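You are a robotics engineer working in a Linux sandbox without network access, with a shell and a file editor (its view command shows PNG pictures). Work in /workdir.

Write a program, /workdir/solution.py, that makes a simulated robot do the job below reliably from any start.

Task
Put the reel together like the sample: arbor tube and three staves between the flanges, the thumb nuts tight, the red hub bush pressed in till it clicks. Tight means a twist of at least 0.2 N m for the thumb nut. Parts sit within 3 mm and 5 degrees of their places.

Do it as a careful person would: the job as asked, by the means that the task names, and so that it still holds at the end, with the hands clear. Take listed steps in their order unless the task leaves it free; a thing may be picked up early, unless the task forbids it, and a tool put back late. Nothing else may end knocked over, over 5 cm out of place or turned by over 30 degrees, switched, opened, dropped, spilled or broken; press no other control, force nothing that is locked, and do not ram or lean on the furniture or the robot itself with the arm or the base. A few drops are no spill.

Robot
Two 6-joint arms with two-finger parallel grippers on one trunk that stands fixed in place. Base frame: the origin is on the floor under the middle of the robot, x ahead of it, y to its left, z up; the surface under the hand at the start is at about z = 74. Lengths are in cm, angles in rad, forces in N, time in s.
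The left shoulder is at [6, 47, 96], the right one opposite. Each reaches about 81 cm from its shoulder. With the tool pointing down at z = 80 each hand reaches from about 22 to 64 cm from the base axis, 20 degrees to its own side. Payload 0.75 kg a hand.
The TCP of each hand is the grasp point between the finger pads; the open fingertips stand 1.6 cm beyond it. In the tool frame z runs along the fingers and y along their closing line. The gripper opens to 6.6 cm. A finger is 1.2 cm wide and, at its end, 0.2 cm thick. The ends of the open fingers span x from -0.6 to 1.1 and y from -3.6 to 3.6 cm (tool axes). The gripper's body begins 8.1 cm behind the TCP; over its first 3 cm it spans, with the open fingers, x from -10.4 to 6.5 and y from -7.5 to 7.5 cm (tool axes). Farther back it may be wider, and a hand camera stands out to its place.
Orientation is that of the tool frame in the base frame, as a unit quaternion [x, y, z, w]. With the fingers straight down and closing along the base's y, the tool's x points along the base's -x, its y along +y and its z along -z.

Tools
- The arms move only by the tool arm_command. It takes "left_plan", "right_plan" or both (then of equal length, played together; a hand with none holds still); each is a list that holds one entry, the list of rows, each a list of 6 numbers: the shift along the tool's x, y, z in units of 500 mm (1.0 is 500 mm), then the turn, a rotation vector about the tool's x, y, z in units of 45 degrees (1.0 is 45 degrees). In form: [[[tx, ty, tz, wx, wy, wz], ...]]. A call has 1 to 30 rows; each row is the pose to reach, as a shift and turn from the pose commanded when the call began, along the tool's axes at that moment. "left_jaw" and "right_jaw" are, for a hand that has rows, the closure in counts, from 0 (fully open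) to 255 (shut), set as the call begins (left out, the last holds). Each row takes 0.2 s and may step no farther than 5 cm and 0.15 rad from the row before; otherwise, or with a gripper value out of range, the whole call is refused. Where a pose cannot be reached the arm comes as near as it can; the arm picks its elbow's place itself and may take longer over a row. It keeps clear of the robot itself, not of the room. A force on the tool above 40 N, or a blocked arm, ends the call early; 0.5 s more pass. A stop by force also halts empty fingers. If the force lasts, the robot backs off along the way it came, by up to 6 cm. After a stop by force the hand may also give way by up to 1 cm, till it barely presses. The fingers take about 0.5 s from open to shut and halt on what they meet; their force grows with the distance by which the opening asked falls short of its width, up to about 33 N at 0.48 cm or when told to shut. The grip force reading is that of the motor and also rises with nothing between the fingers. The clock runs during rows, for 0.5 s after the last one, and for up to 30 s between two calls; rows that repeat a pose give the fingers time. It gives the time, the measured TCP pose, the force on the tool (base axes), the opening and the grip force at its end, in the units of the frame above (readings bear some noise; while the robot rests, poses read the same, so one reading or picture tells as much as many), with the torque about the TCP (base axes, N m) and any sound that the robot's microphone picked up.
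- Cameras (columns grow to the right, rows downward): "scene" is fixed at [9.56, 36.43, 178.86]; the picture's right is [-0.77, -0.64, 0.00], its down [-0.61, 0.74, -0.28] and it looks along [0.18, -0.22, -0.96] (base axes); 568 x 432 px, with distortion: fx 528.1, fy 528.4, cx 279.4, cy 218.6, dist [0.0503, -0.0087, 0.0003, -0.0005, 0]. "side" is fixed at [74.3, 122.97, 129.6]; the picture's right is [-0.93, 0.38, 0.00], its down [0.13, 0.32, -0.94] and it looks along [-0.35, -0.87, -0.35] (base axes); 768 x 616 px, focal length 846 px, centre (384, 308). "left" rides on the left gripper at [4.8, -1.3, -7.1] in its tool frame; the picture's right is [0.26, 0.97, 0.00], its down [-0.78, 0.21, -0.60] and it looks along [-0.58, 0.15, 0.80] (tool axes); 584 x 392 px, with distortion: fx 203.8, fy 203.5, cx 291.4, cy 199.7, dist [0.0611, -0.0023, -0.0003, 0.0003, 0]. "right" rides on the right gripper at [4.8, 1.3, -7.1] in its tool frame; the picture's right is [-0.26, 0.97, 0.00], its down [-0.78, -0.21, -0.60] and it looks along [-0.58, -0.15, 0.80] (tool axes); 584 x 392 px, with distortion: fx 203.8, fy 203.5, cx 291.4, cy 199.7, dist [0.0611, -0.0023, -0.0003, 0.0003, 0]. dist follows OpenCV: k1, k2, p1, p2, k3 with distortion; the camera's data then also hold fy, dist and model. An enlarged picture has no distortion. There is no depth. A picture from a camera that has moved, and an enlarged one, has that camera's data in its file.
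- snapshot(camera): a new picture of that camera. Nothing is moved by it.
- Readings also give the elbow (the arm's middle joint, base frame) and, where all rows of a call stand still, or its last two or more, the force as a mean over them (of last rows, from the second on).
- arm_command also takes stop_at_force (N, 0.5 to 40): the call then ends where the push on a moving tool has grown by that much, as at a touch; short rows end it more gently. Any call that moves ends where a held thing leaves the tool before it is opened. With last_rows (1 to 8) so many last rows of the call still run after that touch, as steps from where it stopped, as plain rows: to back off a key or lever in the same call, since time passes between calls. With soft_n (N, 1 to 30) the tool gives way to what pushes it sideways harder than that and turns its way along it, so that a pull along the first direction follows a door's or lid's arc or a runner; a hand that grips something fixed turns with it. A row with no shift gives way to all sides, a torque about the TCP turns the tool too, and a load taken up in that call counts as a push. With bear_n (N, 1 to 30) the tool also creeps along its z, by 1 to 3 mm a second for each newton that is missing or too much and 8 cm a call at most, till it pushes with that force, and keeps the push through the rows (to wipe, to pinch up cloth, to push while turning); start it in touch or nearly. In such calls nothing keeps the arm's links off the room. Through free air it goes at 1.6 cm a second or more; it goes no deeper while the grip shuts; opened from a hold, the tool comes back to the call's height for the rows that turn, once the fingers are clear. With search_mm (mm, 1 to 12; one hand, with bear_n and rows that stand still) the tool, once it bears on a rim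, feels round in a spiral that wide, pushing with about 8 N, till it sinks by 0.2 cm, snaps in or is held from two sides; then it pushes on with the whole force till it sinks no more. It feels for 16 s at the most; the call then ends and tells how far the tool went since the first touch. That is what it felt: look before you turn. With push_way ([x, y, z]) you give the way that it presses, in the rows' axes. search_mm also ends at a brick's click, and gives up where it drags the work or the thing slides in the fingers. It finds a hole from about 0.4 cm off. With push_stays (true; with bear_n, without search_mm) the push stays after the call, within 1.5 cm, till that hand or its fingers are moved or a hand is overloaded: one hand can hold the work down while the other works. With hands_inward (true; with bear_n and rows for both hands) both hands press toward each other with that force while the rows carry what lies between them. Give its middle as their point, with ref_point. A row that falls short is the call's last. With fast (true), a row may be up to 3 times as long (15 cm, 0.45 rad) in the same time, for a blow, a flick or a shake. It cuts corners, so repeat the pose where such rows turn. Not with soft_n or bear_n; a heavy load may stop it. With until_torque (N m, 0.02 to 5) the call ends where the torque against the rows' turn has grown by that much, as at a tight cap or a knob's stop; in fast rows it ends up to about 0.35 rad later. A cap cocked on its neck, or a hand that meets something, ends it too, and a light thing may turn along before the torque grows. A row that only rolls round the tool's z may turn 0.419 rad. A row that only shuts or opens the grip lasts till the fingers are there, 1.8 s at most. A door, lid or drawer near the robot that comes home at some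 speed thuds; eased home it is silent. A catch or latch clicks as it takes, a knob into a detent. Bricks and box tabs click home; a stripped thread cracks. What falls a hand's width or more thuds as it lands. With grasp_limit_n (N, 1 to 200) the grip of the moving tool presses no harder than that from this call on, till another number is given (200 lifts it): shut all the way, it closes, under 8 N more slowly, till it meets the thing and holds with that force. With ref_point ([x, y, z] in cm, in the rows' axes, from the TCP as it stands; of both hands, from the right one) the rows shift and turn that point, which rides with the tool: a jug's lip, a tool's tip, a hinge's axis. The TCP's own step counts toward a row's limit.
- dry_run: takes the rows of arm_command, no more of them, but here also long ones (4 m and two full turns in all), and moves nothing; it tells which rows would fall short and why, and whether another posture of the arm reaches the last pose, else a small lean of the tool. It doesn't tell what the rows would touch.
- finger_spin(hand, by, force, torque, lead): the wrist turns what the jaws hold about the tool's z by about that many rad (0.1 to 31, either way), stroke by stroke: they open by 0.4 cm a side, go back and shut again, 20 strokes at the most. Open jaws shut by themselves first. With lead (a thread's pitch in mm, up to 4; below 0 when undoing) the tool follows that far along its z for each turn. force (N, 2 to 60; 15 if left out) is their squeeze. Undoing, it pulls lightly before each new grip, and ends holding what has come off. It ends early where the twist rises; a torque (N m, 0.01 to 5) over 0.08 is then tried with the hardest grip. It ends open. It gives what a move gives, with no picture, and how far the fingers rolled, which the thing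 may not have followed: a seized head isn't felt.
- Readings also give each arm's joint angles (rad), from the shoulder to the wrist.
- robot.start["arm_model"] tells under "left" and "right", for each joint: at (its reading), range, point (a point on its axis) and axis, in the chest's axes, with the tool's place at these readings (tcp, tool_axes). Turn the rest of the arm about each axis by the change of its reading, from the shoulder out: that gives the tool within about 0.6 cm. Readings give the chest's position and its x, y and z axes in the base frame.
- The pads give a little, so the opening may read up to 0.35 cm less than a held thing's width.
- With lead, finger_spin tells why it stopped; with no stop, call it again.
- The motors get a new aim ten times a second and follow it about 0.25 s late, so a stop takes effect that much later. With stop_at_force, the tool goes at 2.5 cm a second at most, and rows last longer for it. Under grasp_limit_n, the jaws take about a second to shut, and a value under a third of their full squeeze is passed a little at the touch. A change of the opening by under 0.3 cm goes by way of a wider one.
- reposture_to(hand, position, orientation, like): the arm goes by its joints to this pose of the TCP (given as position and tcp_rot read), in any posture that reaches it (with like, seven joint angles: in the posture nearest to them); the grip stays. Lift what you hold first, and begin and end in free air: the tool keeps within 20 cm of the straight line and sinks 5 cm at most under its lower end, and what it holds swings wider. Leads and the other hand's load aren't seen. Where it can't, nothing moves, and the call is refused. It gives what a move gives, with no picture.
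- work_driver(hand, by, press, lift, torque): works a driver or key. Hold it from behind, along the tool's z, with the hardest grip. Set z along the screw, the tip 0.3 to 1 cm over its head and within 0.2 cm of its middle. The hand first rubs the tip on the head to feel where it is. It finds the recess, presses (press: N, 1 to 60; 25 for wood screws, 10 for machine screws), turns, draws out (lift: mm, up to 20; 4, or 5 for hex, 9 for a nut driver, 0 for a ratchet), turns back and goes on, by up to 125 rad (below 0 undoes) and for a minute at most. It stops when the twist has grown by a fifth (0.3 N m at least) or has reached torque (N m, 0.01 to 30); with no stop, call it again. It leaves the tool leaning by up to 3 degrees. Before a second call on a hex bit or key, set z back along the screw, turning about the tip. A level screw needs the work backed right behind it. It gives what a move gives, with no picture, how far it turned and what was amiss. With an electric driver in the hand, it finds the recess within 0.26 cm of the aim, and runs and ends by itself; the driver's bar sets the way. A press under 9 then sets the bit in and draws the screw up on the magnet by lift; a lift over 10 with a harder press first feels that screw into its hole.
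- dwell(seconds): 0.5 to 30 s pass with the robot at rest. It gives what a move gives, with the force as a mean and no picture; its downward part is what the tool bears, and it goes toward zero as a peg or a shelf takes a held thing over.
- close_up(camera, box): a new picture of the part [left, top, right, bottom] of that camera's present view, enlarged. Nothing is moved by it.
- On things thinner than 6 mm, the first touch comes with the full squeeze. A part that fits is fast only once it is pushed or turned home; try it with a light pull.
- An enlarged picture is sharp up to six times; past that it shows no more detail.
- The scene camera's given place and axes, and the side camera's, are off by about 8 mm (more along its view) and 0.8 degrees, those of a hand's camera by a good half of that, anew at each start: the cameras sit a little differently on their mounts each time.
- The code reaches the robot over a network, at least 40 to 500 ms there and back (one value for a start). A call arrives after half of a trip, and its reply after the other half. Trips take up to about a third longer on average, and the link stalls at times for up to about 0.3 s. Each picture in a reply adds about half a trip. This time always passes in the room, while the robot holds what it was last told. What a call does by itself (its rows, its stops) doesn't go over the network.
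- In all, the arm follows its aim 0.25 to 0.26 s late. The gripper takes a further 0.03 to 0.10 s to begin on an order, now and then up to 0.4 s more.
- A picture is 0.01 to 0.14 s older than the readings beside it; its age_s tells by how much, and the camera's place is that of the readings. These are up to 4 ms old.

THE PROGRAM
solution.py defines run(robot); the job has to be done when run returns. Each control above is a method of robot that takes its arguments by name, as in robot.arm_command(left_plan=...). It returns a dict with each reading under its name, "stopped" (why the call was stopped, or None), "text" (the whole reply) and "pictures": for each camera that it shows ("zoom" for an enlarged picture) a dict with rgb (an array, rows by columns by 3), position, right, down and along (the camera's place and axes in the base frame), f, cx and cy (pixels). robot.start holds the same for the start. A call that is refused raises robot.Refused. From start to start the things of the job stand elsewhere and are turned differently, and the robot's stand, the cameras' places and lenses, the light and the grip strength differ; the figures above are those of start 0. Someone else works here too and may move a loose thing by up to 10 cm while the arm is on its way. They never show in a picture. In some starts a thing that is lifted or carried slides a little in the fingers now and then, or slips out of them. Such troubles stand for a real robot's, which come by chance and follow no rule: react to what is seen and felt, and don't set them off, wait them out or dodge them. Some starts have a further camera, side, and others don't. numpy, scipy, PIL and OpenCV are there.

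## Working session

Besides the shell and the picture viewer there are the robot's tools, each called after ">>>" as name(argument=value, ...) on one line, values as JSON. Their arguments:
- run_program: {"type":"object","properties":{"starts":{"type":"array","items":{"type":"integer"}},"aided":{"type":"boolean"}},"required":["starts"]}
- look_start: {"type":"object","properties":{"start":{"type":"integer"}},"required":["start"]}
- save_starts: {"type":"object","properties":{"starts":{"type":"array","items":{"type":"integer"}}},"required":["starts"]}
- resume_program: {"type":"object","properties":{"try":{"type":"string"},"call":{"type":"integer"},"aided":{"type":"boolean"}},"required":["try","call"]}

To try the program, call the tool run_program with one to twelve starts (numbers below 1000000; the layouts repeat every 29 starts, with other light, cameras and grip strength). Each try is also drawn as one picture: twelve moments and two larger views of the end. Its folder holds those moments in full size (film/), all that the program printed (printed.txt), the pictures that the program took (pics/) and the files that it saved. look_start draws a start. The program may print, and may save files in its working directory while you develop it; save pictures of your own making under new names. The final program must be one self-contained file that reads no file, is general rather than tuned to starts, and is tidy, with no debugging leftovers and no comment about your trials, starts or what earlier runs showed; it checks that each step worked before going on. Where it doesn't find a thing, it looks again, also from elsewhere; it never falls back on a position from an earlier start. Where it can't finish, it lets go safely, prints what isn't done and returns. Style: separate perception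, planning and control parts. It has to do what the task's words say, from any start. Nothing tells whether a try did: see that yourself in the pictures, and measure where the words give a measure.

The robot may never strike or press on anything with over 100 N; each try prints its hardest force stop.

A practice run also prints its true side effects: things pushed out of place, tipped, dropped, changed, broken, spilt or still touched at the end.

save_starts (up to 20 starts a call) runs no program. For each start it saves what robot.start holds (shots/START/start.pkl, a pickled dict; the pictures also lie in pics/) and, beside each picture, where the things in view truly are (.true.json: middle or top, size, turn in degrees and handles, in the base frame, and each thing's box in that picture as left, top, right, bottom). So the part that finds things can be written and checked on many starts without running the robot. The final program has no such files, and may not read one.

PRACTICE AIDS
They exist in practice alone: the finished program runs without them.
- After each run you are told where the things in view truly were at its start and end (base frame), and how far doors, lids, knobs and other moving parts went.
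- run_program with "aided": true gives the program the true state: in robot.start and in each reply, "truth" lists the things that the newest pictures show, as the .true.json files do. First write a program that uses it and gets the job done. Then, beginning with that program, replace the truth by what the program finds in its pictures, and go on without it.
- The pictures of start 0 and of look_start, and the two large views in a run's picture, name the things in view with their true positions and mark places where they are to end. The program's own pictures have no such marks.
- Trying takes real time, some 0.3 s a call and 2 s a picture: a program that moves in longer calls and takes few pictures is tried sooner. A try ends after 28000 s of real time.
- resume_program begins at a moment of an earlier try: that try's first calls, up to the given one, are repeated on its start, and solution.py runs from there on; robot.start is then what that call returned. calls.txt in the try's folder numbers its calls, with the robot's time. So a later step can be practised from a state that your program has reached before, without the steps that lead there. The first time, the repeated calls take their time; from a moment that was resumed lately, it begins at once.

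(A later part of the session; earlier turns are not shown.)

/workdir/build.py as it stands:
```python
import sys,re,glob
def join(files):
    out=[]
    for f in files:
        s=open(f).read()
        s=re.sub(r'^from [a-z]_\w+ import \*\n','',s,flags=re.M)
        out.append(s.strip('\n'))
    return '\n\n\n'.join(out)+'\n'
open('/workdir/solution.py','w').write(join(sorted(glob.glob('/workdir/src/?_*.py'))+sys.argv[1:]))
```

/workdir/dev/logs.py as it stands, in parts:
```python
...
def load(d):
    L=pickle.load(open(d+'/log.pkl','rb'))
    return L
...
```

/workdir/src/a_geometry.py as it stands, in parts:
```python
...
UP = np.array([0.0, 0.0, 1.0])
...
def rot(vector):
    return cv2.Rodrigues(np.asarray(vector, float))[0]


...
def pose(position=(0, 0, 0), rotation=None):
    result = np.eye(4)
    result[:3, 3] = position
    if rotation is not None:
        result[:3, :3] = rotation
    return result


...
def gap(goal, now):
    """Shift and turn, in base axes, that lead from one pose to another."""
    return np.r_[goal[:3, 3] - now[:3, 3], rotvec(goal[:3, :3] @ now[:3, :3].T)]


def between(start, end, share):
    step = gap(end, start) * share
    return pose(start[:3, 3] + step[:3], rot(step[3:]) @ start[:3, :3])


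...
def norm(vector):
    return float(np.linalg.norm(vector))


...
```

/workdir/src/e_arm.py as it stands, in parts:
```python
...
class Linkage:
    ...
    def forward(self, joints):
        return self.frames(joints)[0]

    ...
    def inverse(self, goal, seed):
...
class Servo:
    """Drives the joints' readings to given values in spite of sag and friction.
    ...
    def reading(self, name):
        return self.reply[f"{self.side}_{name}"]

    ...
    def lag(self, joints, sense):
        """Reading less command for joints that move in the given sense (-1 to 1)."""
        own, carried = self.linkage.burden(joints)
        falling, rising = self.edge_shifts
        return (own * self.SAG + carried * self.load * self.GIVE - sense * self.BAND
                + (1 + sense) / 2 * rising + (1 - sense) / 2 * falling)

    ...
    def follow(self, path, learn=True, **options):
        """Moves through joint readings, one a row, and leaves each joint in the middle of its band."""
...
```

```bash
cd /workdir && cat dev/viz.py dev/logs.py dev/exp_base.py dev/exp3.py dev/cam1.py dev/cam2.py; head -c 3000 truth.txt
```

```text
import sys; sys.path+=['/workdir/src','/workdir','/workdir/dev']
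import cv2,numpy as np
from mont import mont
np.set_printoptions(precision=3,suppress=True,linewidth=220)
def draw(picture,sightings,scale=1,text=None):
    im=cv2.resize(picture.rgb[...,::-1],None,fx=scale,fy=scale,interpolation=cv2.INTER_CUBIC)
    if picture.covered.any():
        cs,_=cv2.findContours(cv2.resize(picture.covered.astype(np.uint8),None,fx=scale,fy=scale),cv2.RETR_LIST,cv2.CHAIN_APPROX_SIMPLE); cv2.drawContours(im,cs,-1,(255,128,0),1)
    for s in sightings:
        if s.picture is picture and len(s.edges):
            px,_=s.outline(s.in_camera())
            ok=np.abs(s.miss)<1.3*s.tolerance() if len(s.miss)==len(px) else np.zeros(len(px),bool)
            for p,o in zip(px,ok):
                cv2.circle(im,tuple((((p+0.5)*scale-0.5)*8).round().astype(int)),8,(0,255,0) if o else (255,0,255),-1,cv2.LINE_AA,3)
    if text: cv2.putText(im,text,(4,16),0,0.5,(0,255,255),1)
    return im
def shape_report(S,minn=25):
    from c_fitting import apply,UP,unit
    D={}
    for s in S:
        if not len(s.miss): continue
        s.trace(S); s.search(int(3+2.5*s.tolerance())); s.match(2.5*s.tolerance())
        F=s.in_camera(); E=s.edges; p0=s.picture.project(apply(F,E[:,:3]))
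        at=np.array([getattr(s.shape.solids[int(i)],'at',np.zeros(3)) for i in E[:,13]]); out=unit((E[:,:3]-at)*[1,1,0])
        J=np.stack([((s.picture.project(apply(F,E[:,:3]+0.01*d))-p0)*s.across).sum(1)/0.01 for d in(out,UP,unit(at))],1)
        for e,j,m,w in zip(E,J,s.miss,s.weight):
            k=int(e[13]); 
            if s.shape.name.endswith('flange') and k>2:k=2
            if w>0.03: D.setdefault((s.shape.name,k,int(e[11])),[]).append(np.r_[j,m,w])
    sh={s.shape.name:s.shape for s in S}
    for k in sorted(D):
        A=np.array(D[k]); 
        if len(A)<minn: continue
        J=A[:,:3].copy(); 
        if not(k[0].endswith('flange') and k[1]==2): J[:,2]=0
        w=A[:,4]
        for it in range(5):
            H=(J.T*w)@J+np.eye(3)*400; x=np.linalg.solve(H,(J.T*w)@A[:,3]); r=A[:,3]-J@x; w=1/(1+(r/1.0)**2)
        c=sh[k[0]].solids[k[1]].corners[k[2]%100]
        print(k,len(A),c,'d',x.round(3),'sd',np.sqrt(np.diag(np.linalg.inv(H))).round(3)[:2],'rms %.2f'%np.median(abs(r)))
import pickle,cv2,numpy as np
def load(d):
    L=pickle.load(open(d+'/log.pkl','rb'))
    return L
def pic(e):
    p=dict(list(e['rep']['pictures'].values())[0]); p['rgb']=cv2.imdecode(p['rgb'],1); return p
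import numpy as np, pickle, time, cv2
from scipy.spatial.transform import Rotation as Ro
np.set_printoptions(precision=3,suppress=True,linewidth=200)
DOWN=np.diag([-1.,1,-1])
def Rz(a): return Ro.from_rotvec([0,0,a]).as_matrix()
class Rig:
    def __init__(s,robot):
        s.r=robot; s.log=[]; s.cmd={}; s.last=robot.start
        s.log.append(dict(kind='start',rep=s.strip(robot.start)))
    def strip(s,r):
        r=dict(r); 
        r['pictures']={c:{**p,'rgb':cv2.imencode('.png',p['rgb'])[1]} for c,p in r.get('pictures',{}).items()}
        return r
    def rec(s,kind,r,**k):
        if 'right_position' in r: s.last=r
        s.log.append(dict(kind=kind,rep=s.strip(r),cmd={h:(p.copy(),R.copy()) for h,(p,R) in s.cmd.items()},read={k:v for k,v in s.last.items() if k not in('pictures','text','truth')},**k)); return r
    def abs(s,h,p,R):
        r=s.r.reposture_to(hand=h,position=list(map(float,p)),orientation=Ro.from_matrix(R).as_quat().tolist())
        s.cmd[h]=(np.array(p,float),R); return s.rec('abs',r,hand=h)
    def go(s,h,p=None,R=None,jaw=None,hold=1,step=3.,tag=None,**kw):
        p0,R0=s.cmd[h]; p=p0 if p is None else np.array(p,float); R=R0 if R is None else R
        d=R0.T@(p-p0); w=Ro.from_matrix(R0.T@R).as_rotvec()
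        n=int(max(1,np.ceil(np.linalg.norm(d)/step),np.ceil(np.linalg.norm(w)/0.14)))
        rows=[np.r_[d*min(i,n)/n/50,w*min(i,n)/n/(np.pi/4)].tolist() for i in range(1,n+1+hold)]
        a={h+'_plan':[rows]}
        if jaw is not None: a[h+'_jaw']=jaw
        r=s.r.arm_command(**a,**kw); s.cmd[h]=(p,R)
        if r['stopped']: print('STOP',r['stopped'])
        return s.rec('go',r,hand=h,tag=tag)
    def pic(s,c,box=None,tag=None):
        if box is None: box=[0,0,584,392]
        return s.rec('pic',s.r.close_up(camera=c,box=box),cam=c,tag=tag)
    def snap(s,c,tag=None): return s.rec('pic',s.r.snapshot(camera=c),cam=c,tag=tag)
    def save(s): pickle.dump(s.log,open('log.pkl','wb'))
import pickle
np.set_printoptions(precision=2,suppress=True,linewidth=200)
DOWN=np.diag([-1.,1,-1])
def line(s,goal,speed=2.0,**k):
    a=s.linkage.forward(s.joints); g=gap(goal,a); n=int(max(norm(g[:3])/speed,norm(g[3:])/0.07))+1
    q=s.joints;P=[]
    for i in range(1,n+1):
        u=i/n; q=s.linkage.inverse(between(a,goal,u*u*(3-2*u)),q);P.append(q)
    s.follow(P,**k); return P[-1]
def run(robot):
    rng=np.random.default_rng(0)
    s=Servo(robot,'right'); l=Servo(robot,'left')
    line(l,pose((35,50,104),DOWN))
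    g0=pose((42,-14,90),rot(UP*0.7)@DOWN); q=line(s,g0)
    m=lambda v:(np.array(v)*1000).round(1)
    print('arr',m(s.joints-q))
    for k in range(6):
        q0=s.joints; s.send([s.command]*3); print('noop',m(s.joints-q0))
    for t in range(7):
        goal=shifted(g0,rng.normal(size=3)*[2,2,1]); q=line(s,goal)
        for it in range(4):
            e=gap(goal,s.read); print(t,it,m(s.joints-q),e[:3],m(e[3:]))
            if it==3: break
            d=q-s.joints; d[abs(d)<np.array([0.5,0.8,0.8,1,1,2])/1000]=0
            s.follow([s.joints+d])
        print('edges',m(s.edge_shifts).tolist())
    for dz in (0.3,0.6,1,1.5,2.5,4):
        g=raised(goal,-dz); q=line(s,g,0.4); print('down',dz,m(s.joints-q),gap(g,s.read)[:3])
    pics=[]
    line(s,pose((35,-40,100),DOWN))
    cam=robot.start['pictures']['side']; C=pose(cam['position'],np.c_[cam['right'],cam['down'],cam['along']])
    P=np.array([42,18,97.]); az=bearing(P-C[:3,3])
    for a,j in ((math.pi,0),(math.pi/2,0),(math.pi*0.75,150),(math.pi*1.5,150)):
        R=rot(UP*(az+a))@DOWN
        line(l,between(l.read,pose(P,R),0.5)); line(l,pose(P,R),jaw=j)
        for off,half in ((5,15),(1,5)):
            c=apply(inv(C),P+UP*off); u,v=c[:2]/c[2]*cam['f']+[cam['cx'],cam['cy']]; h=half*cam['f']/c[2]
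            box=np.clip([u-h,v-h,u+h,v+h],0,[768,616,768,616]).tolist()
            try: pics.append((robot.close_up(camera='side',box=box)['pictures']['zoom'],l.read,l.reading('grip_width')))
            except robot.Refused as e: print(e,box)
    pickle.dump(pics,open('grip.pkl','wb'))
from viz import *; from c_fitting import *; from logs import *; from kin0 import Kin,q6
SH={'lower':LOWER,'arbor':TUBE,'upper':UPPER,'barre':STAVE,'hub b':BUSH,'thumb':NUT}
def bodies(truth):
    B=[]
    for t in truth:
        if t['name'][:5] not in SH: continue
        sh=SH[t['name'][:5]]; T=upright(*t['centre'][:2],74,np.radians(t['yaw']))
        if sh is STAVE: T=T@pose((0.4,0,0))
        if sh in(LOWER,UPPER): T=T@upright(0,0,0,np.pi/2)
        B.append((sh,Unknown(T,[0.04,0.04,0],[0,0,0.006])))
    return B
if __name__=='__main__':
    d=sys.argv[1]; L=load(d); B=bodies(L[0]['rep']['truth']); out=[]; ims=[]; allS=[]
    for sh,u in B: u.free=False
    for h in('right','left'):
        E=[e for e in L if e['kind']=='pic' and e['cam']==h and e['tag'] in('hyst','roll','tour')]
        dark=np.mean([pic(e)['rgb'].max(2)<70 for e in E if e['tag']!='hyst'],0)>0.75
        cov=cv2.dilate(dark.astype(np.uint8),np.ones((7,7)))>0
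        for e in E:
            p=Picture(pic(e)); p.covered=cov
            c=Unknown(p.given,1.5,0.08); S=[Sighting(p,[c],sh,[u]) for sh,u in B]
            s=seek(S,50,(12,8,5,3))
            for x in S: x.used=x.shape is LOWER
            fit(S,(3,))
            out.append(dict(h=h,tag=e['tag'],given=p.given,true=c.value,sup=s,doubt=c.doubt(),q=q6(e['read'],h),cmd=e['cmd'][h],F=e['read'][h+'_wrist_force']))
            if e['tag']!='hyst' : 
                ims.append(draw(p,S,1,'%.2f'%s))
                if s>0.6: allS+=S
        print(h,np.array([o['sup'] for o in out if o['h']==h]).round(2))
    pickle.dump((L[0]['rep']['arm_model'],out),open(d+'/cams.pkl','wb'))
    mont(ims[1::8],3,'view/a.png')
    shape_report([s for s in allS if s.shape is LOWER])
from viz import *; from c_fitting import *; from kin0 import Kin; import pickle
from scipy.optimize import least_squares
def nominal(h):
    s=1 if h=='right' else -1
    return pose((4.8,1.27*s,-7.12),squared_up(np.c_[[-0.256*s,0.9667,0],[-0.7755,-0.2054*s,-0.597],[-0.577,-0.153*s,0.8023]]))
def calib(d,verbose=True):
  M,out=pickle.load(open(d+'/cams.pkl','rb')); res={}
  for h in('right','left'):
    K=Kin(M[h]); O=[o for o in out if o['h']==h and o['sup']>0.7 and o['doubt'][:3].max()<0.2]; N=nominal(h)
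    Q=[]
    for o in O:
        T=o['given']@inv(N); q=K.ik(T[:3,3],T[:3,:3],o['q']); Q.append(q if abs(q-o['q']).max()<0.02 else o['q'])
    def feats(q):
        p,R,P,A=K.fk(q,True); m=[(P[1]+P[2])/2,P[2],P[3],P[4],P[5]]; w=[0.4,0.6,0.4,0.2,0.7]; first=[0,0,2,4,4,5]
        return np.array([sum(w[k]*np.cross(m[k]-P[j],[0,0,-0.098])@A[j] for k in range(first[j],5)) for j in range(6)])
    G=[feats(q) for q in Q]
    def f(x):
        X=pose(x[:3])@N@pose((0,0,0),rot(x[3:6])); r=[]
        for o,q,g in zip(O,Q,G):
            p,R=K.fk(q+x[6:12]+x[12:18]*g); e=gap(o['true'],pose(p+x[18:21],R)@X); r.append(e*[1,1,1,20,20,20]*(0.3 if o['tag']=='hyst' else 1))
        return np.r_[np.concatenate(r),x[12:18]*1,x[18:21]*0.1,x[3:6]*5]
    s=least_squares(f,np.zeros(21),loss='soft_l1',f_scale=0.1); x=s.x
    X=pose(x[:3])@N@pose((0,0,0),rot(x[3:6])); res[h]=X
    print(h,'mount',x[:6],'off',(x[6:12]*1000).round(),'flex',(x[12:18]*1000).round(1),'base',x[18:21],'rms',np.sqrt((s.fun[:6*len(O)].reshape(-1,6)**2).mean(0)))
    if verbose:
      for i,(o,q,g) in enumerate(zip(O,Q,G)):
        T=o['true']@inv(X); p,R=K.fk(q+x[6:12]+x[12:18]*g); e=gap(T,pose(p+x[18:21],R)); e0=gap(T,o['given']@inv(N))
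        qt=K.ik(T[:3,3]-x[18:21],T[:3,:3],q); qc=K.ik(*o['cmd'],q)
        if o['tag']!='hyst' or i%3==0: print(o['tag'],'raw',e0[:3].round(2),(e0[3:]*1000).round().astype(int),'res',e[:3].round(2),(e[3:]*1000).round().astype(int),'dq',((qt-q-x[6:12]-x[12:18]*g)*1000).round().astype(int),'lag',((q-qc)*1000).round().astype(int))
  return res
if __name__=='__main__': calib(sys.argv[1],len(sys.argv)<3)
START 0 [34.84, 23.22, 108.81] [34.85, -4.53, 97.77] [0.01, -0.0, 96.0] {'scene': ((432, 568), 528, [10.0, 36.0, 179.0]), 'right': ((392, 584), 204, [30.0, -3.0, 105.0]), 'left': ((392, 584), 204, [30.0, 22.0, 116.0]), 'side': ((616, 768), 846, [74.0, 123.0, 130.0])}
    arbor tube [23.6, -10.0, 77.6] [3.6, 3.6, 7.3] -43.0 0 [74.0, 81.3] {}
    barrel stave [40.8, -16.0, 77.0] [3.2, 10.6, 6.0] -103.0 0 [74.0, 80.0] {}
    barrel stave [40.9, -27.2, 77.0] [3.2, 10.6, 6.0] -45.0 0 [74.0, 80.0] {}
    barrel stave [54.3, -7.7, 77.0] [3.2, 10.6, 6.0] -85.0 0 [74.0, 80.0] {}
    hub bush [25.5, 25.8, 75.2] [4.3, 4.3, 2.4] -106.0 0 [74.0, 76.4] {}
    lower reel flange [41.3, 9.5, 78.6] [20.0, 20.0, 9.2] -82.0 0 [74.0, 83.2] {}
    sample reel [71.8, 10.5, 79.3] [20.0, 20.0, 10.5] -90.0 0 [74.0, 84.5] {}
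    thumb nut [30.6, -21.9, 75.2] [2.6, 2.6, 2.5] -120.0 0 [74.0, 76.5] {}
    thumb nut [30.6, -13.1, 75.2] [2.6, 2.6, 2.5] 64.0 0 [74.0, 76.5] {}
    thumb nut [31.5, -6.7, 75.2] [2.6, 2.6, 2.5] -93.0 0 [74.0, 76.5] {}
    upper reel flange [36.0, 42.6, 75.3] [19.3, 19.3, 2.5] -92.0 0 [74.0, 76.5] {}
START 1 [26.23, 12.37, 107.15] [28.19, -5.87, 104.6] [-0.01, 0.0, 96.01] {'scene': ((432, 568), 456, [56.0, 4.0, 188.0]), 'right': ((392, 584), 204, [23.0, -5.0, 112.0]), 'left': ((392, 584), 204, [22.0, 11.0, 114.0]), 'side': ((616, 768), 846, [78.0, 86.0, 130.0])}
    arbor tube [32.7, -6.4, 77.6] [3.6, 3.6, 7.3] -22.0 0 [74.0, 81.3] {}
    barrel stave [52.5, -9.6, 77.0] [3.2, 10.6, 6.0] -160.0 0 [74.0, 80.0] {}
    barrel stave [58.4, -21.1, 77.0] [3.2, 10.6, 6.0] -74.0 0 [74.0, 80.0] {}
    barrel stave [63.0, -31.0, 77.0] [3.2, 10.6, 6.0] -84.0 0 [74.0, 80.0] {}
    hub bush [35.2, 14.9, 75.2] [4.3, 4.3, 2.4] -124.0 0 [74.0, 76.4] {}
    lower reel flange [51.9, 11.0, 78.6] [20.0, 20.0, 9.2] -96.0 0 [74.0, 83.2] {}
    thumb nut [34.8, -25.9, 75.2] [2.6, 2.6, 2.5] -84.0 0 [74.0, 76.5] {}
    thumb nut [40.5, -20.4, 75.2] [2.6, 2.6, 2.5] -96.0 0 [74.0, 76.5] {}
    thumb nut [43.8, -15.4, 75.2] [2.6, 2.6, 2.5] -96.0 0 [74.0, 76.5] {}
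    upper reel flange [48.6, 36.2, 75.3] [19.3, 19.3, 2.5] -99.0 0 [74.0, 76.5] {}
START 2 [31.01, 17.1, 105.6] [33.64, -10.39, 97.88] [0.0, 0.0, 96.01] {'scene': ((432, 568), 409, [59.0, -20.0, 177.0]), 'right': ((392, 584), 204, [29.0, -9.0, 105.0]), 'left': ((392, 584), 204, [26.0, 16.0, 113.0]), 'side': ((616, 768), 743, [10.0, -78.0, 120.0])}
    arbor tube [33.5, -12.7, 77.6] [3.6, 3.6, 7.3] -127.0 0 [74.0, 81.3] {}
    barrel stave [47.3, -32.2, 77.0] [3.2, 10.6, 6.0] -70.0 0 [74.0, 80.0] {}
    barrel stave [53.3, -12.5, 77.0] [3.2, 10.6, 6.0] -106.0 0 [74.0, 80.0] {}
    barrel stave [59.2, -21.5, 77.0] [3.2, 10.6, 6.0] -86.0 0 [74.0, 80.0] {}
    hub bush [28.7, 17.3, 75.2] [4.3, 4.3, 2.4] -70.0 0 [74.0, 76.4] {}
    lower reel flange [48.3, 4.8, 78.6] [20.0, 20.0, 9.2] -88.0 0 [74.0, 83.2] {}
    thumb nut [28.5, -30.9, 75.2] [2.6, 2.6, 2.5] -69.0 0 [74.0, 76.5] {}
    thumb nut [38.3, -24.0, 75.2] [2.6, 2.6,
```

View /workdir/start0/pics/000_scene.png

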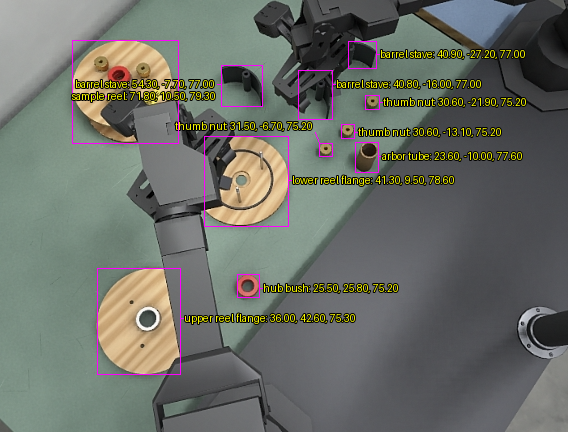

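View /workdir/start0/pics/000_side.png

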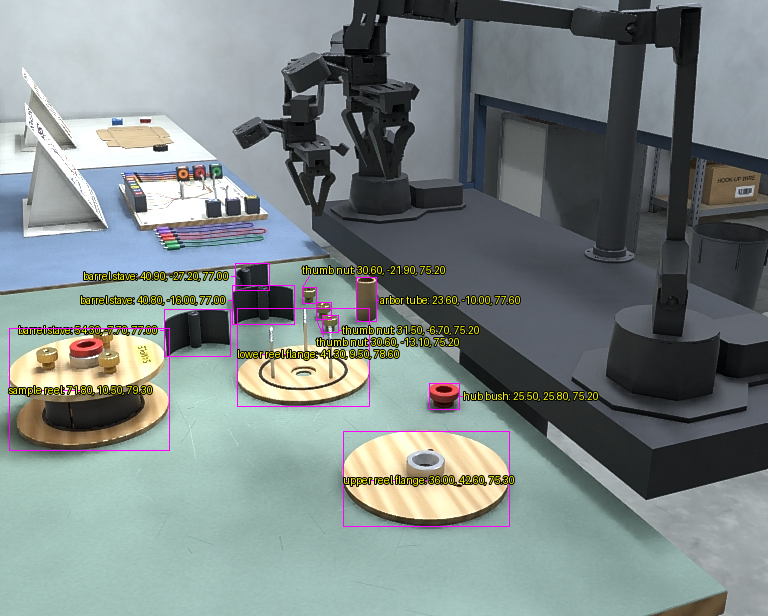

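```bash
cd /workdir && cat > dev/exp4.py <<'EOF'
import pickle
DOWN=np.diag([-1.,1,-1])
def line(s,goal,speed=2.0,**k):
    a=s.linkage.forward(s.joints); g=gap(goal,a); n=int(max(norm(g[:3])/speed,norm(g[3:])/0.07))+1
    q=s.joints;P=[]
    for i in range(1,n+1):
        u=i/n; q=s.linkage.inverse(between(a,goal,u*u*(3-2*u)),q);P.append(q)
    s.follow(P,learn=False,**k); return P[-1]
def run(robot):
    s=Servo(robot,'right'); l=Servo(robot,'left'); L=[]
    line(l,pose((35,50,104),DOWN))
    g0=pose((41,-6,88),rot(UP*0.7)@DOWN); q=line(s,g0)
    def send(cs,tag):
        q0=s.joints.copy(); s.send([s.linkage.forward(c) for c in cs])
        L.append(dict(tag=tag,cs=np.array(cs),q0=q0,q=s.joints.copy(),t=s.reply['time_s'],F=s.reading('wrist_force'),M=s.reading('wrist_torque'),raw=s.reading('joint angles'),lag0=s.lag(q0,np.zeros(6))))
    for j in range(6):
        e=np.eye(6)[j]
        c=s.joints-s.lag(s.joints,np.zeros(6))
        for a in list(np.arange(0,2.1,.25))+list(np.arange(1.75,-2.1,-.25))+list(np.arange(-1.75,1.1,.25)):
            send([c+e*a*s.BAND[j]],('stair',j,a))
        c=s.joints-s.lag(s.joints,np.zeros(6)); send([c],('c',j,0))
        for a in (.6,.8,1,1.2,1.2,1.5,2,-.6,-.8,-1,-1.2,-1.2,-1.5,-2,1.3,-1.3,1.3,-1.3):
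            c[j]=(s.joints-s.lag(s.joints,np.zeros(6)))[j]
            p=c+e*a*s.BAND[j]
            send([p,p,p,c+e*np.sign(a)*max(abs(a)-1,0)*s.BAND[j]],('pulse',j,a))
    pickle.dump(L,open('L.pkl','wb'))
    print(s.reply['text'])
EOF
python build.py dev/exp4.py; cd dev; python cam2.py ../runs/007_start17 q
```

```text
right mount [-0.276  0.147 -0.285 -0.    -0.001 -0.001] off [ 15.  17. -11. -33.  11.   4.] flex [-0.  -0.5  1.3  3.1  1.2 -0. ] base [ 0.294 -0.08   0.491] rms [0.015 0.013 0.017 0.014 0.013 0.017]
left mount [ 0.3    0.392  0.514 -0.006  0.006  0.004] off [ -6.   2. -23.  22.  -5.  48.] flex [-0.  -0.1  4.5  3.4 -2.8 -0. ] base [-0.322 -0.001  0.04 ] rms [0.029 0.026 0.038 0.029 0.023 0.048]
```

>>> run_program(starts=[9])

```text
start 9: the program ran to its end; ended at 335 s after 338 calls; force stops 0; side effects: none; picture: runs/009_start9/film.png
truly, at the start (base frame, cm): lower reel flange middle [52.1, -6.6, 78.6], turned -107.0 degrees; arbor tube middle [34.1, -15.2, 77.6], turned -112.0 degrees; upper reel flange middle [49.8, 22.1, 75.3], turned -107.0 degrees; barrel stave middle [59.7, -27.5, 77.0], turned -88.0 degrees; barrel stave middle [59.5, -35.1, 77.0], turned -84.0 degrees; barrel stave middle [51.7, -50.3, 77.0], turned -12.0 degrees; hub bush middle [34.3, 3.1, 75.2], turned -117.0 degrees; thumb nut middle [37.3, -29.0, 75.2], turned -85.0 degrees; thumb nut middle [44.0, -30.2, 75.2], turned -73.0 degrees; thumb nut middle [39.6, -46.4, 75.2], turned -103.0 degrees
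truly, at the end (base frame, cm): lower reel flange middle [52.1, -6.6, 78.6], turned -107.0 degrees; arbor tube middle [34.1, -15.2, 77.6], turned -112.0 degrees; upper reel flange middle [49.8, 22.1, 75.3], turned -107.0 degrees; barrel stave middle [59.7, -27.5, 77.0], turned -88.0 degrees; barrel stave middle [59.5, -35.1, 77.0], turned -84.0 degrees; barrel stave middle [51.7, -50.3, 77.0], turned -12.0 degrees; hub bush middle [34.3, 3.1, 75.2], turned -117.0 degrees; thumb nut middle [37.3, -29.0, 75.2], turned -85.0 degrees; thumb nut middle [44.0, -30.2, 75.2], turned -73.0 degrees; thumb nut middle [39.6, -46.4, 75.2], turned -103.0 degrees; sample reel middle [81.8, -9.5, 79.3], turned -90.0 degrees
time_s: 335.4
left_position: [35.11, 50.03, 104.02]
left_tcp_rot: [0.0, 1.0, 0.0, 0.0]
left_wrist_force: [0.6, -0.8, 0.6]
left_wrist_torque: [-0.02, -0.01, -0.02]
left_grip_width: 6.58
left_grip_force: 0.0
left_joint angles: [-0.103, -0.216, 0.0, 1.874, 0.0, 1.485, -0.105]
left_elbow: [5.49, 47.04, 126.55]
right_position: [39.09, -6.55, 82.84]
right_tcp_rot: [-0.353, 0.935, -0.01, -0.039]
right_wrist_force: [-1.0, -0.4, -0.4]
right_wrist_torque: [0.03, -0.01, 0.03]
right_grip_width: 6.59
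right_grip_force: 0.1
right_joint angles: [0.878, 0.792, 0.0, 1.119, 0.021, 1.307, 0.147]
right_elbow: [22.22, -27.47, 112.83]
right joints allow a turn about the tool's z of: [2.793, -3.142]
chest position: [-0.0, 0.01, 96.0]
chest axes: [[1.0, 0.0, 0.0], [0.0, 1.0, 0.0], [0.0, 0.0, 1.0]]
```

```bash
cd /workdir && cat > dev/an4.py <<'EOF'
import pickle,numpy as np,sys
np.set_printoptions(precision=1,suppress=True,linewidth=220)
L=pickle.load(open(sys.argv[1]+'/L.pkl','rb'))
import cv2
W=1500;im=np.full((6*170,W,3),255,np.uint8)
for j in range(6):
    q=np.array([l['q'][j] for l in L])*1000; c=np.array([l['cs'][0][j]+l['lag0'][j] for l in L])*1000
    lo,hi=min(q.min(),c.min()),max(q.max(),c.max())
    for v,col in((q,(0,0,255)),(c,(255,0,0))):
        P=np.c_[np.arange(len(v))*W/len(v),j*170+160-(v-lo)/(hi-lo)*150].astype(np.int32); cv2.polylines(im,[P],False,col,1,cv2.LINE_AA)
    cv2.putText(im,'j%d range %.0f'%(j,hi-lo),(5,j*170+15),0,.5,(0,0,0))
cv2.imwrite('view/a.png',im)
for j in range(6):
    S=[l for l in L if l['tag'][:2]==('stair',j)]
    print(j,'stair dq',np.array([l['q'][j]-l['q0'][j] for l in S])*1000)
    print(j,'stair lag',np.array([l['q'][j]-l['cs'][0][j]-l['lag0'][j] for l in S])*1000)
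    S=[l for l in L if l['tag'][:2]==('pulse',j)]
    print(j,'pulse',np.array([l['q'][j]-l['q0'][j] for l in S])*1000)
EOF
python dev/an4.py runs/009_start9
```

```text
0 stair dq [-0.3 -0.   0.   0.1 -0.3  0.3  1.6  0.9  1.2  0.3  0.   0.1  0.1  0.  -0.3  0.6 -0.4 -0.1 -0.1 -0.4 -4.7 -0.2 -1.  -0.9 -2.1 -0.3 -0.1 -0.  -0.1  0.   0.1 -0.   0.1 -0.   4.2  0.9  0.5]
0 stair lag [-0.3 -1.7 -3.1 -4.4 -6.1 -7.2 -7.  -7.5 -7.6 -6.  -4.6 -3.1 -1.6 -0.2  0.8  2.9  3.9  5.1  6.4  7.4  4.1  5.3  5.6  6.1  5.3  3.7  2.2  0.8 -0.7 -2.1 -3.3 -4.7 -6.  -7.3 -4.5 -5.  -5.8]
0 pulse [-0.4  0.5  0.   2.9  1.3  2.9  5.9  0.   0.7 -0.  -0.1 -0.  -2.  -4.4  2.  -0.1  1.9  0.6]
1 stair dq [ -1.3   0.6  -0.2  -0.8   1.    7.1   2.4   1.8   9.5   0.7  -0.3  -0.7  -0.4   1.4  -0.4  -1.1  -0.1   0.1  -7.  -10.1  -0.2  -0.5  -3.7  -4.7  -1.7  -1.5  -1.   -0.1   0.4   0.1  -0.2  -1.   -0.1   0.7   4.1   4.7
   4.5]
1 stair lag [ -1.3  -4.2  -8.  -12.3 -14.8 -11.1 -12.3 -14.   -8.1  -3.9  -0.8   2.    5.1  10.   13.   15.4  18.9  22.4  18.9  12.3  15.6  18.6  18.5  17.3  19.1  14.2   9.6   6.1   3.   -0.4  -4.1  -8.6 -12.2 -14.9 -14.3 -13.2
 -12.2]
1 pulse [  0.8  -1.8   7.    9.8   0.6  17.8  19.   -0.4  -0.8  -3.4   0.4   1.2  -2.7 -10.8  14.1  -1.8   8.7  -2.1]
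2 stair dq [ 1.   0.  -2.1  0.6  8.1  0.8  1.5  7.1 -1.6  2.1 -0.8  0.8 -0.6 -3.2 -6.4 -0.8 -0.3 -1.5 -3.3 -3.7  0.5 -7.2 -1.3 -9.9 -2.  -1.6  0.6 10.6  4.4 -0.1 -2.2  0.4 10.   5.5  7.9 -0.5 -1.7]
2 stair lag [ 1.  -1.8 -6.7 -8.8 -3.5 -5.4 -6.6 -2.3 -6.6 -1.7  0.2  3.8  5.9  5.5  1.9  3.8  6.2  7.5  6.9  5.9  9.1  4.6  6.  -1.1 -0.5 -4.8 -7.   0.9  2.6 -0.2 -5.2 -7.5 -0.3  2.5  7.7  4.5  0. ]
2 pulse [  9.1   7.7   0.9   5.2   7.1  16.6  15.1  -4.6   0.3   4.7  -4.4  -1.2  -6.6 -14.3  12.2  -5.2   8.   -4.5]
3 stair dq [ 1.2  0.5 -1.   0.   0.  -0.1  0.   0.   0.   0.   0.   0.   0.   0.   0.  -0.   0.   0.   0.   0.   0.  -0.7 -0.   0.   0.   0.  -0.   0.   0.   0.   0.  -0.   0.   0.  -0.   0.   0.7]
3 stair lag [ 1.2  1.  -0.7 -1.5 -2.2 -3.1 -3.9 -4.6 -5.3 -4.6 -3.8 -3.1 -2.3 -1.6 -0.8 -0.   0.7  1.5  2.2  3.   3.7  3.8  4.5  5.3  6.   5.3  4.5  3.7  3.   2.2  1.5  0.7 -0.  -0.8 -1.5 -2.3 -2.3]
3 pulse [ 0.   0.   0.  -0.   0.   4.7  2.7  1.9  0.   0.   0.  -0.   0.  -0.8  3.7  0.  -0.   0. ]
4 stair dq [-0.5 -0.3  1.6  0.   2.5 -0.9  0.  -2.3 -0.3 -0.5 -0.7  6.   0.2  0.4 -6.7  0.3 -0.8  0.   0.5 -0.1 -4.8 -0.   0.3 -0.2  0.5  0.4  0.5  0.2  0.5 -2.1 -0.3 -0.3 -0.5 -4.9  8.3  6.4  0.7]
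4 stair lag [ -0.5  -2.2  -2.1  -3.6  -2.6  -5.   -6.5 -10.4 -12.2 -11.1 -10.3  -2.9  -1.1   0.8  -4.4  -2.7  -1.9  -0.4   1.6   2.9  -0.4   1.1   2.9   4.1   6.2   5.1   4.1   2.8   1.8  -1.8  -3.6  -5.4  -7.4 -13.7  -6.9  -2.1
  -2.9]
4 pulse [  1.4   0.5  -0.3  -1.    0.9   0.9   3.1  -7.6 -10.9  -6.6 -13.4  -2.6  -7.5  -7.2   4.1  -6.2   4.5  -2.8]
5 stair dq [ 0.1  0.  -0.   3.7  0.   0.   0.1  1.9 -0.   0.  -0.   0.   0.   0.   0.   0.  -8.1  0.   0.1 -0.3 -5.5  0.   0.  -0.7 -2.2  0.   0.  -0.6  0.   0.   1.8  0.4 -0.1  3.1  0.1  1.7  0. ]
5 stair lag [  0.1  -2.   -4.1  -2.6  -4.7  -6.8  -8.8  -9.  -11.2  -9.   -6.9  -4.8  -2.7  -0.5   1.6   3.7  -2.3  -0.1   2.1   3.9   0.5   2.7   4.8   6.2   6.1   4.    1.9  -0.8  -3.   -5.1  -5.4  -7.1  -9.4  -8.4 -10.4 -10.8
 -12.9]
5 pulse [ -0.7   0.1   0.    8.1   0.7   6.1  13.7  -0.   -2.5  -4.6  -3.7  -3.1  -4.6 -15.2   4.3  -5.2   5.3  -5.4]
```

View /workdir/view/a.png

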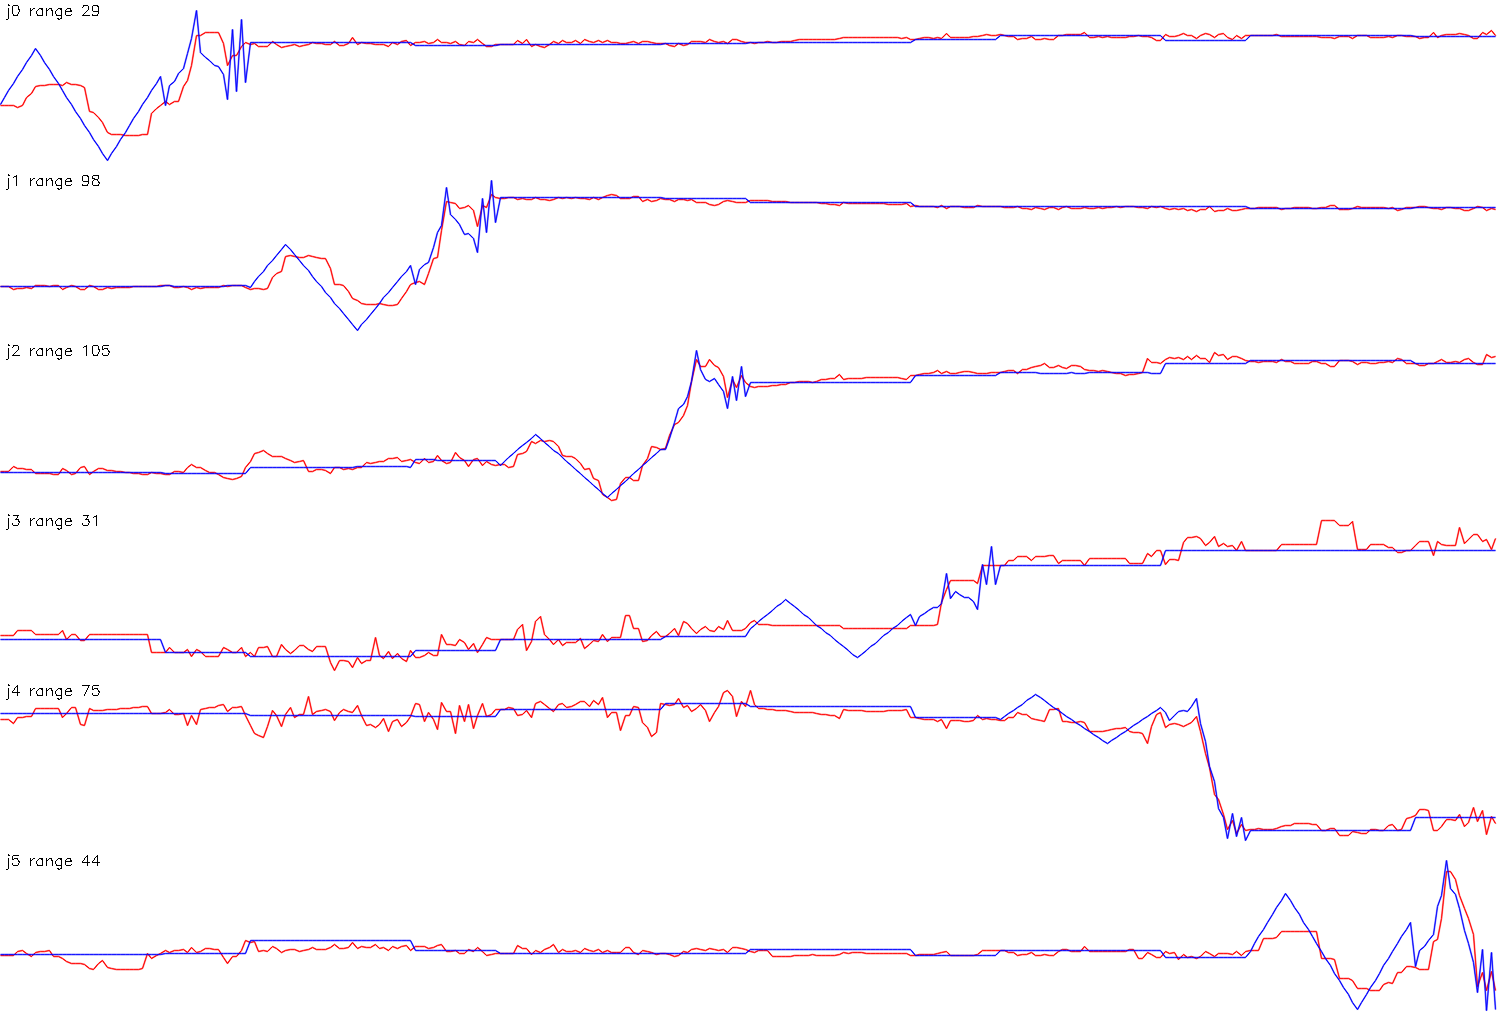

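```bash
cd /workdir && cat > dev/an5.py <<'EOF'
import pickle,numpy as np,sys
np.set_printoptions(precision=1,suppress=True,linewidth=220)
L=pickle.load(open(sys.argv[1]+'/L.pkl','rb'))
import cv2
J=[0,1,3,4,5,6]
print(L[5]['raw'])
W=1500;im=np.full((6*170,W,3),255,np.uint8)
for j in range(6):
    q=np.array([l['q'][j] for l in L])*1000; c=np.array([l['cs'][0][j]+l['lag0'][j] for l in L])*1000
    r=np.array([l['raw'][J[j]] for l in L])*1000
    lo,hi=min(q.min(),c.min()),max(q.max(),c.max())
    for v,col in((q,(180,180,255)),(c,(255,0,0)),(r,(0,120,0))):
        P=np.c_[np.arange(len(v))*W/len(v),j*170+160-(v-lo)/(hi-lo)*150].astype(np.int32); cv2.polylines(im,[P],False,col,1,cv2.LINE_AA)
    cv2.putText(im,'j%d range %.0f'%(j,hi-lo),(5,j*170+15),0,.5,(0,0,0))
    print(j,(q-r).mean(),(q-r).std())
cv2.imwrite('view/a.png',im)
EOF
python dev/an5.py runs/009_start9
```

```text
[0.864, 0.742, 0.0, 1.04, 0.002, 1.361, 0.159]
0 -0.02528748580054696 0.7399224613079725
1 -0.31271888975153267 0.9236513139475723
2 0.4207576209032135 1.5204498934845438
3 0.2710103308774859 0.9670652615037698
4 -0.15243886956082994 1.4852518201875529
5 -0.17160503490722445 0.996750590387488
```

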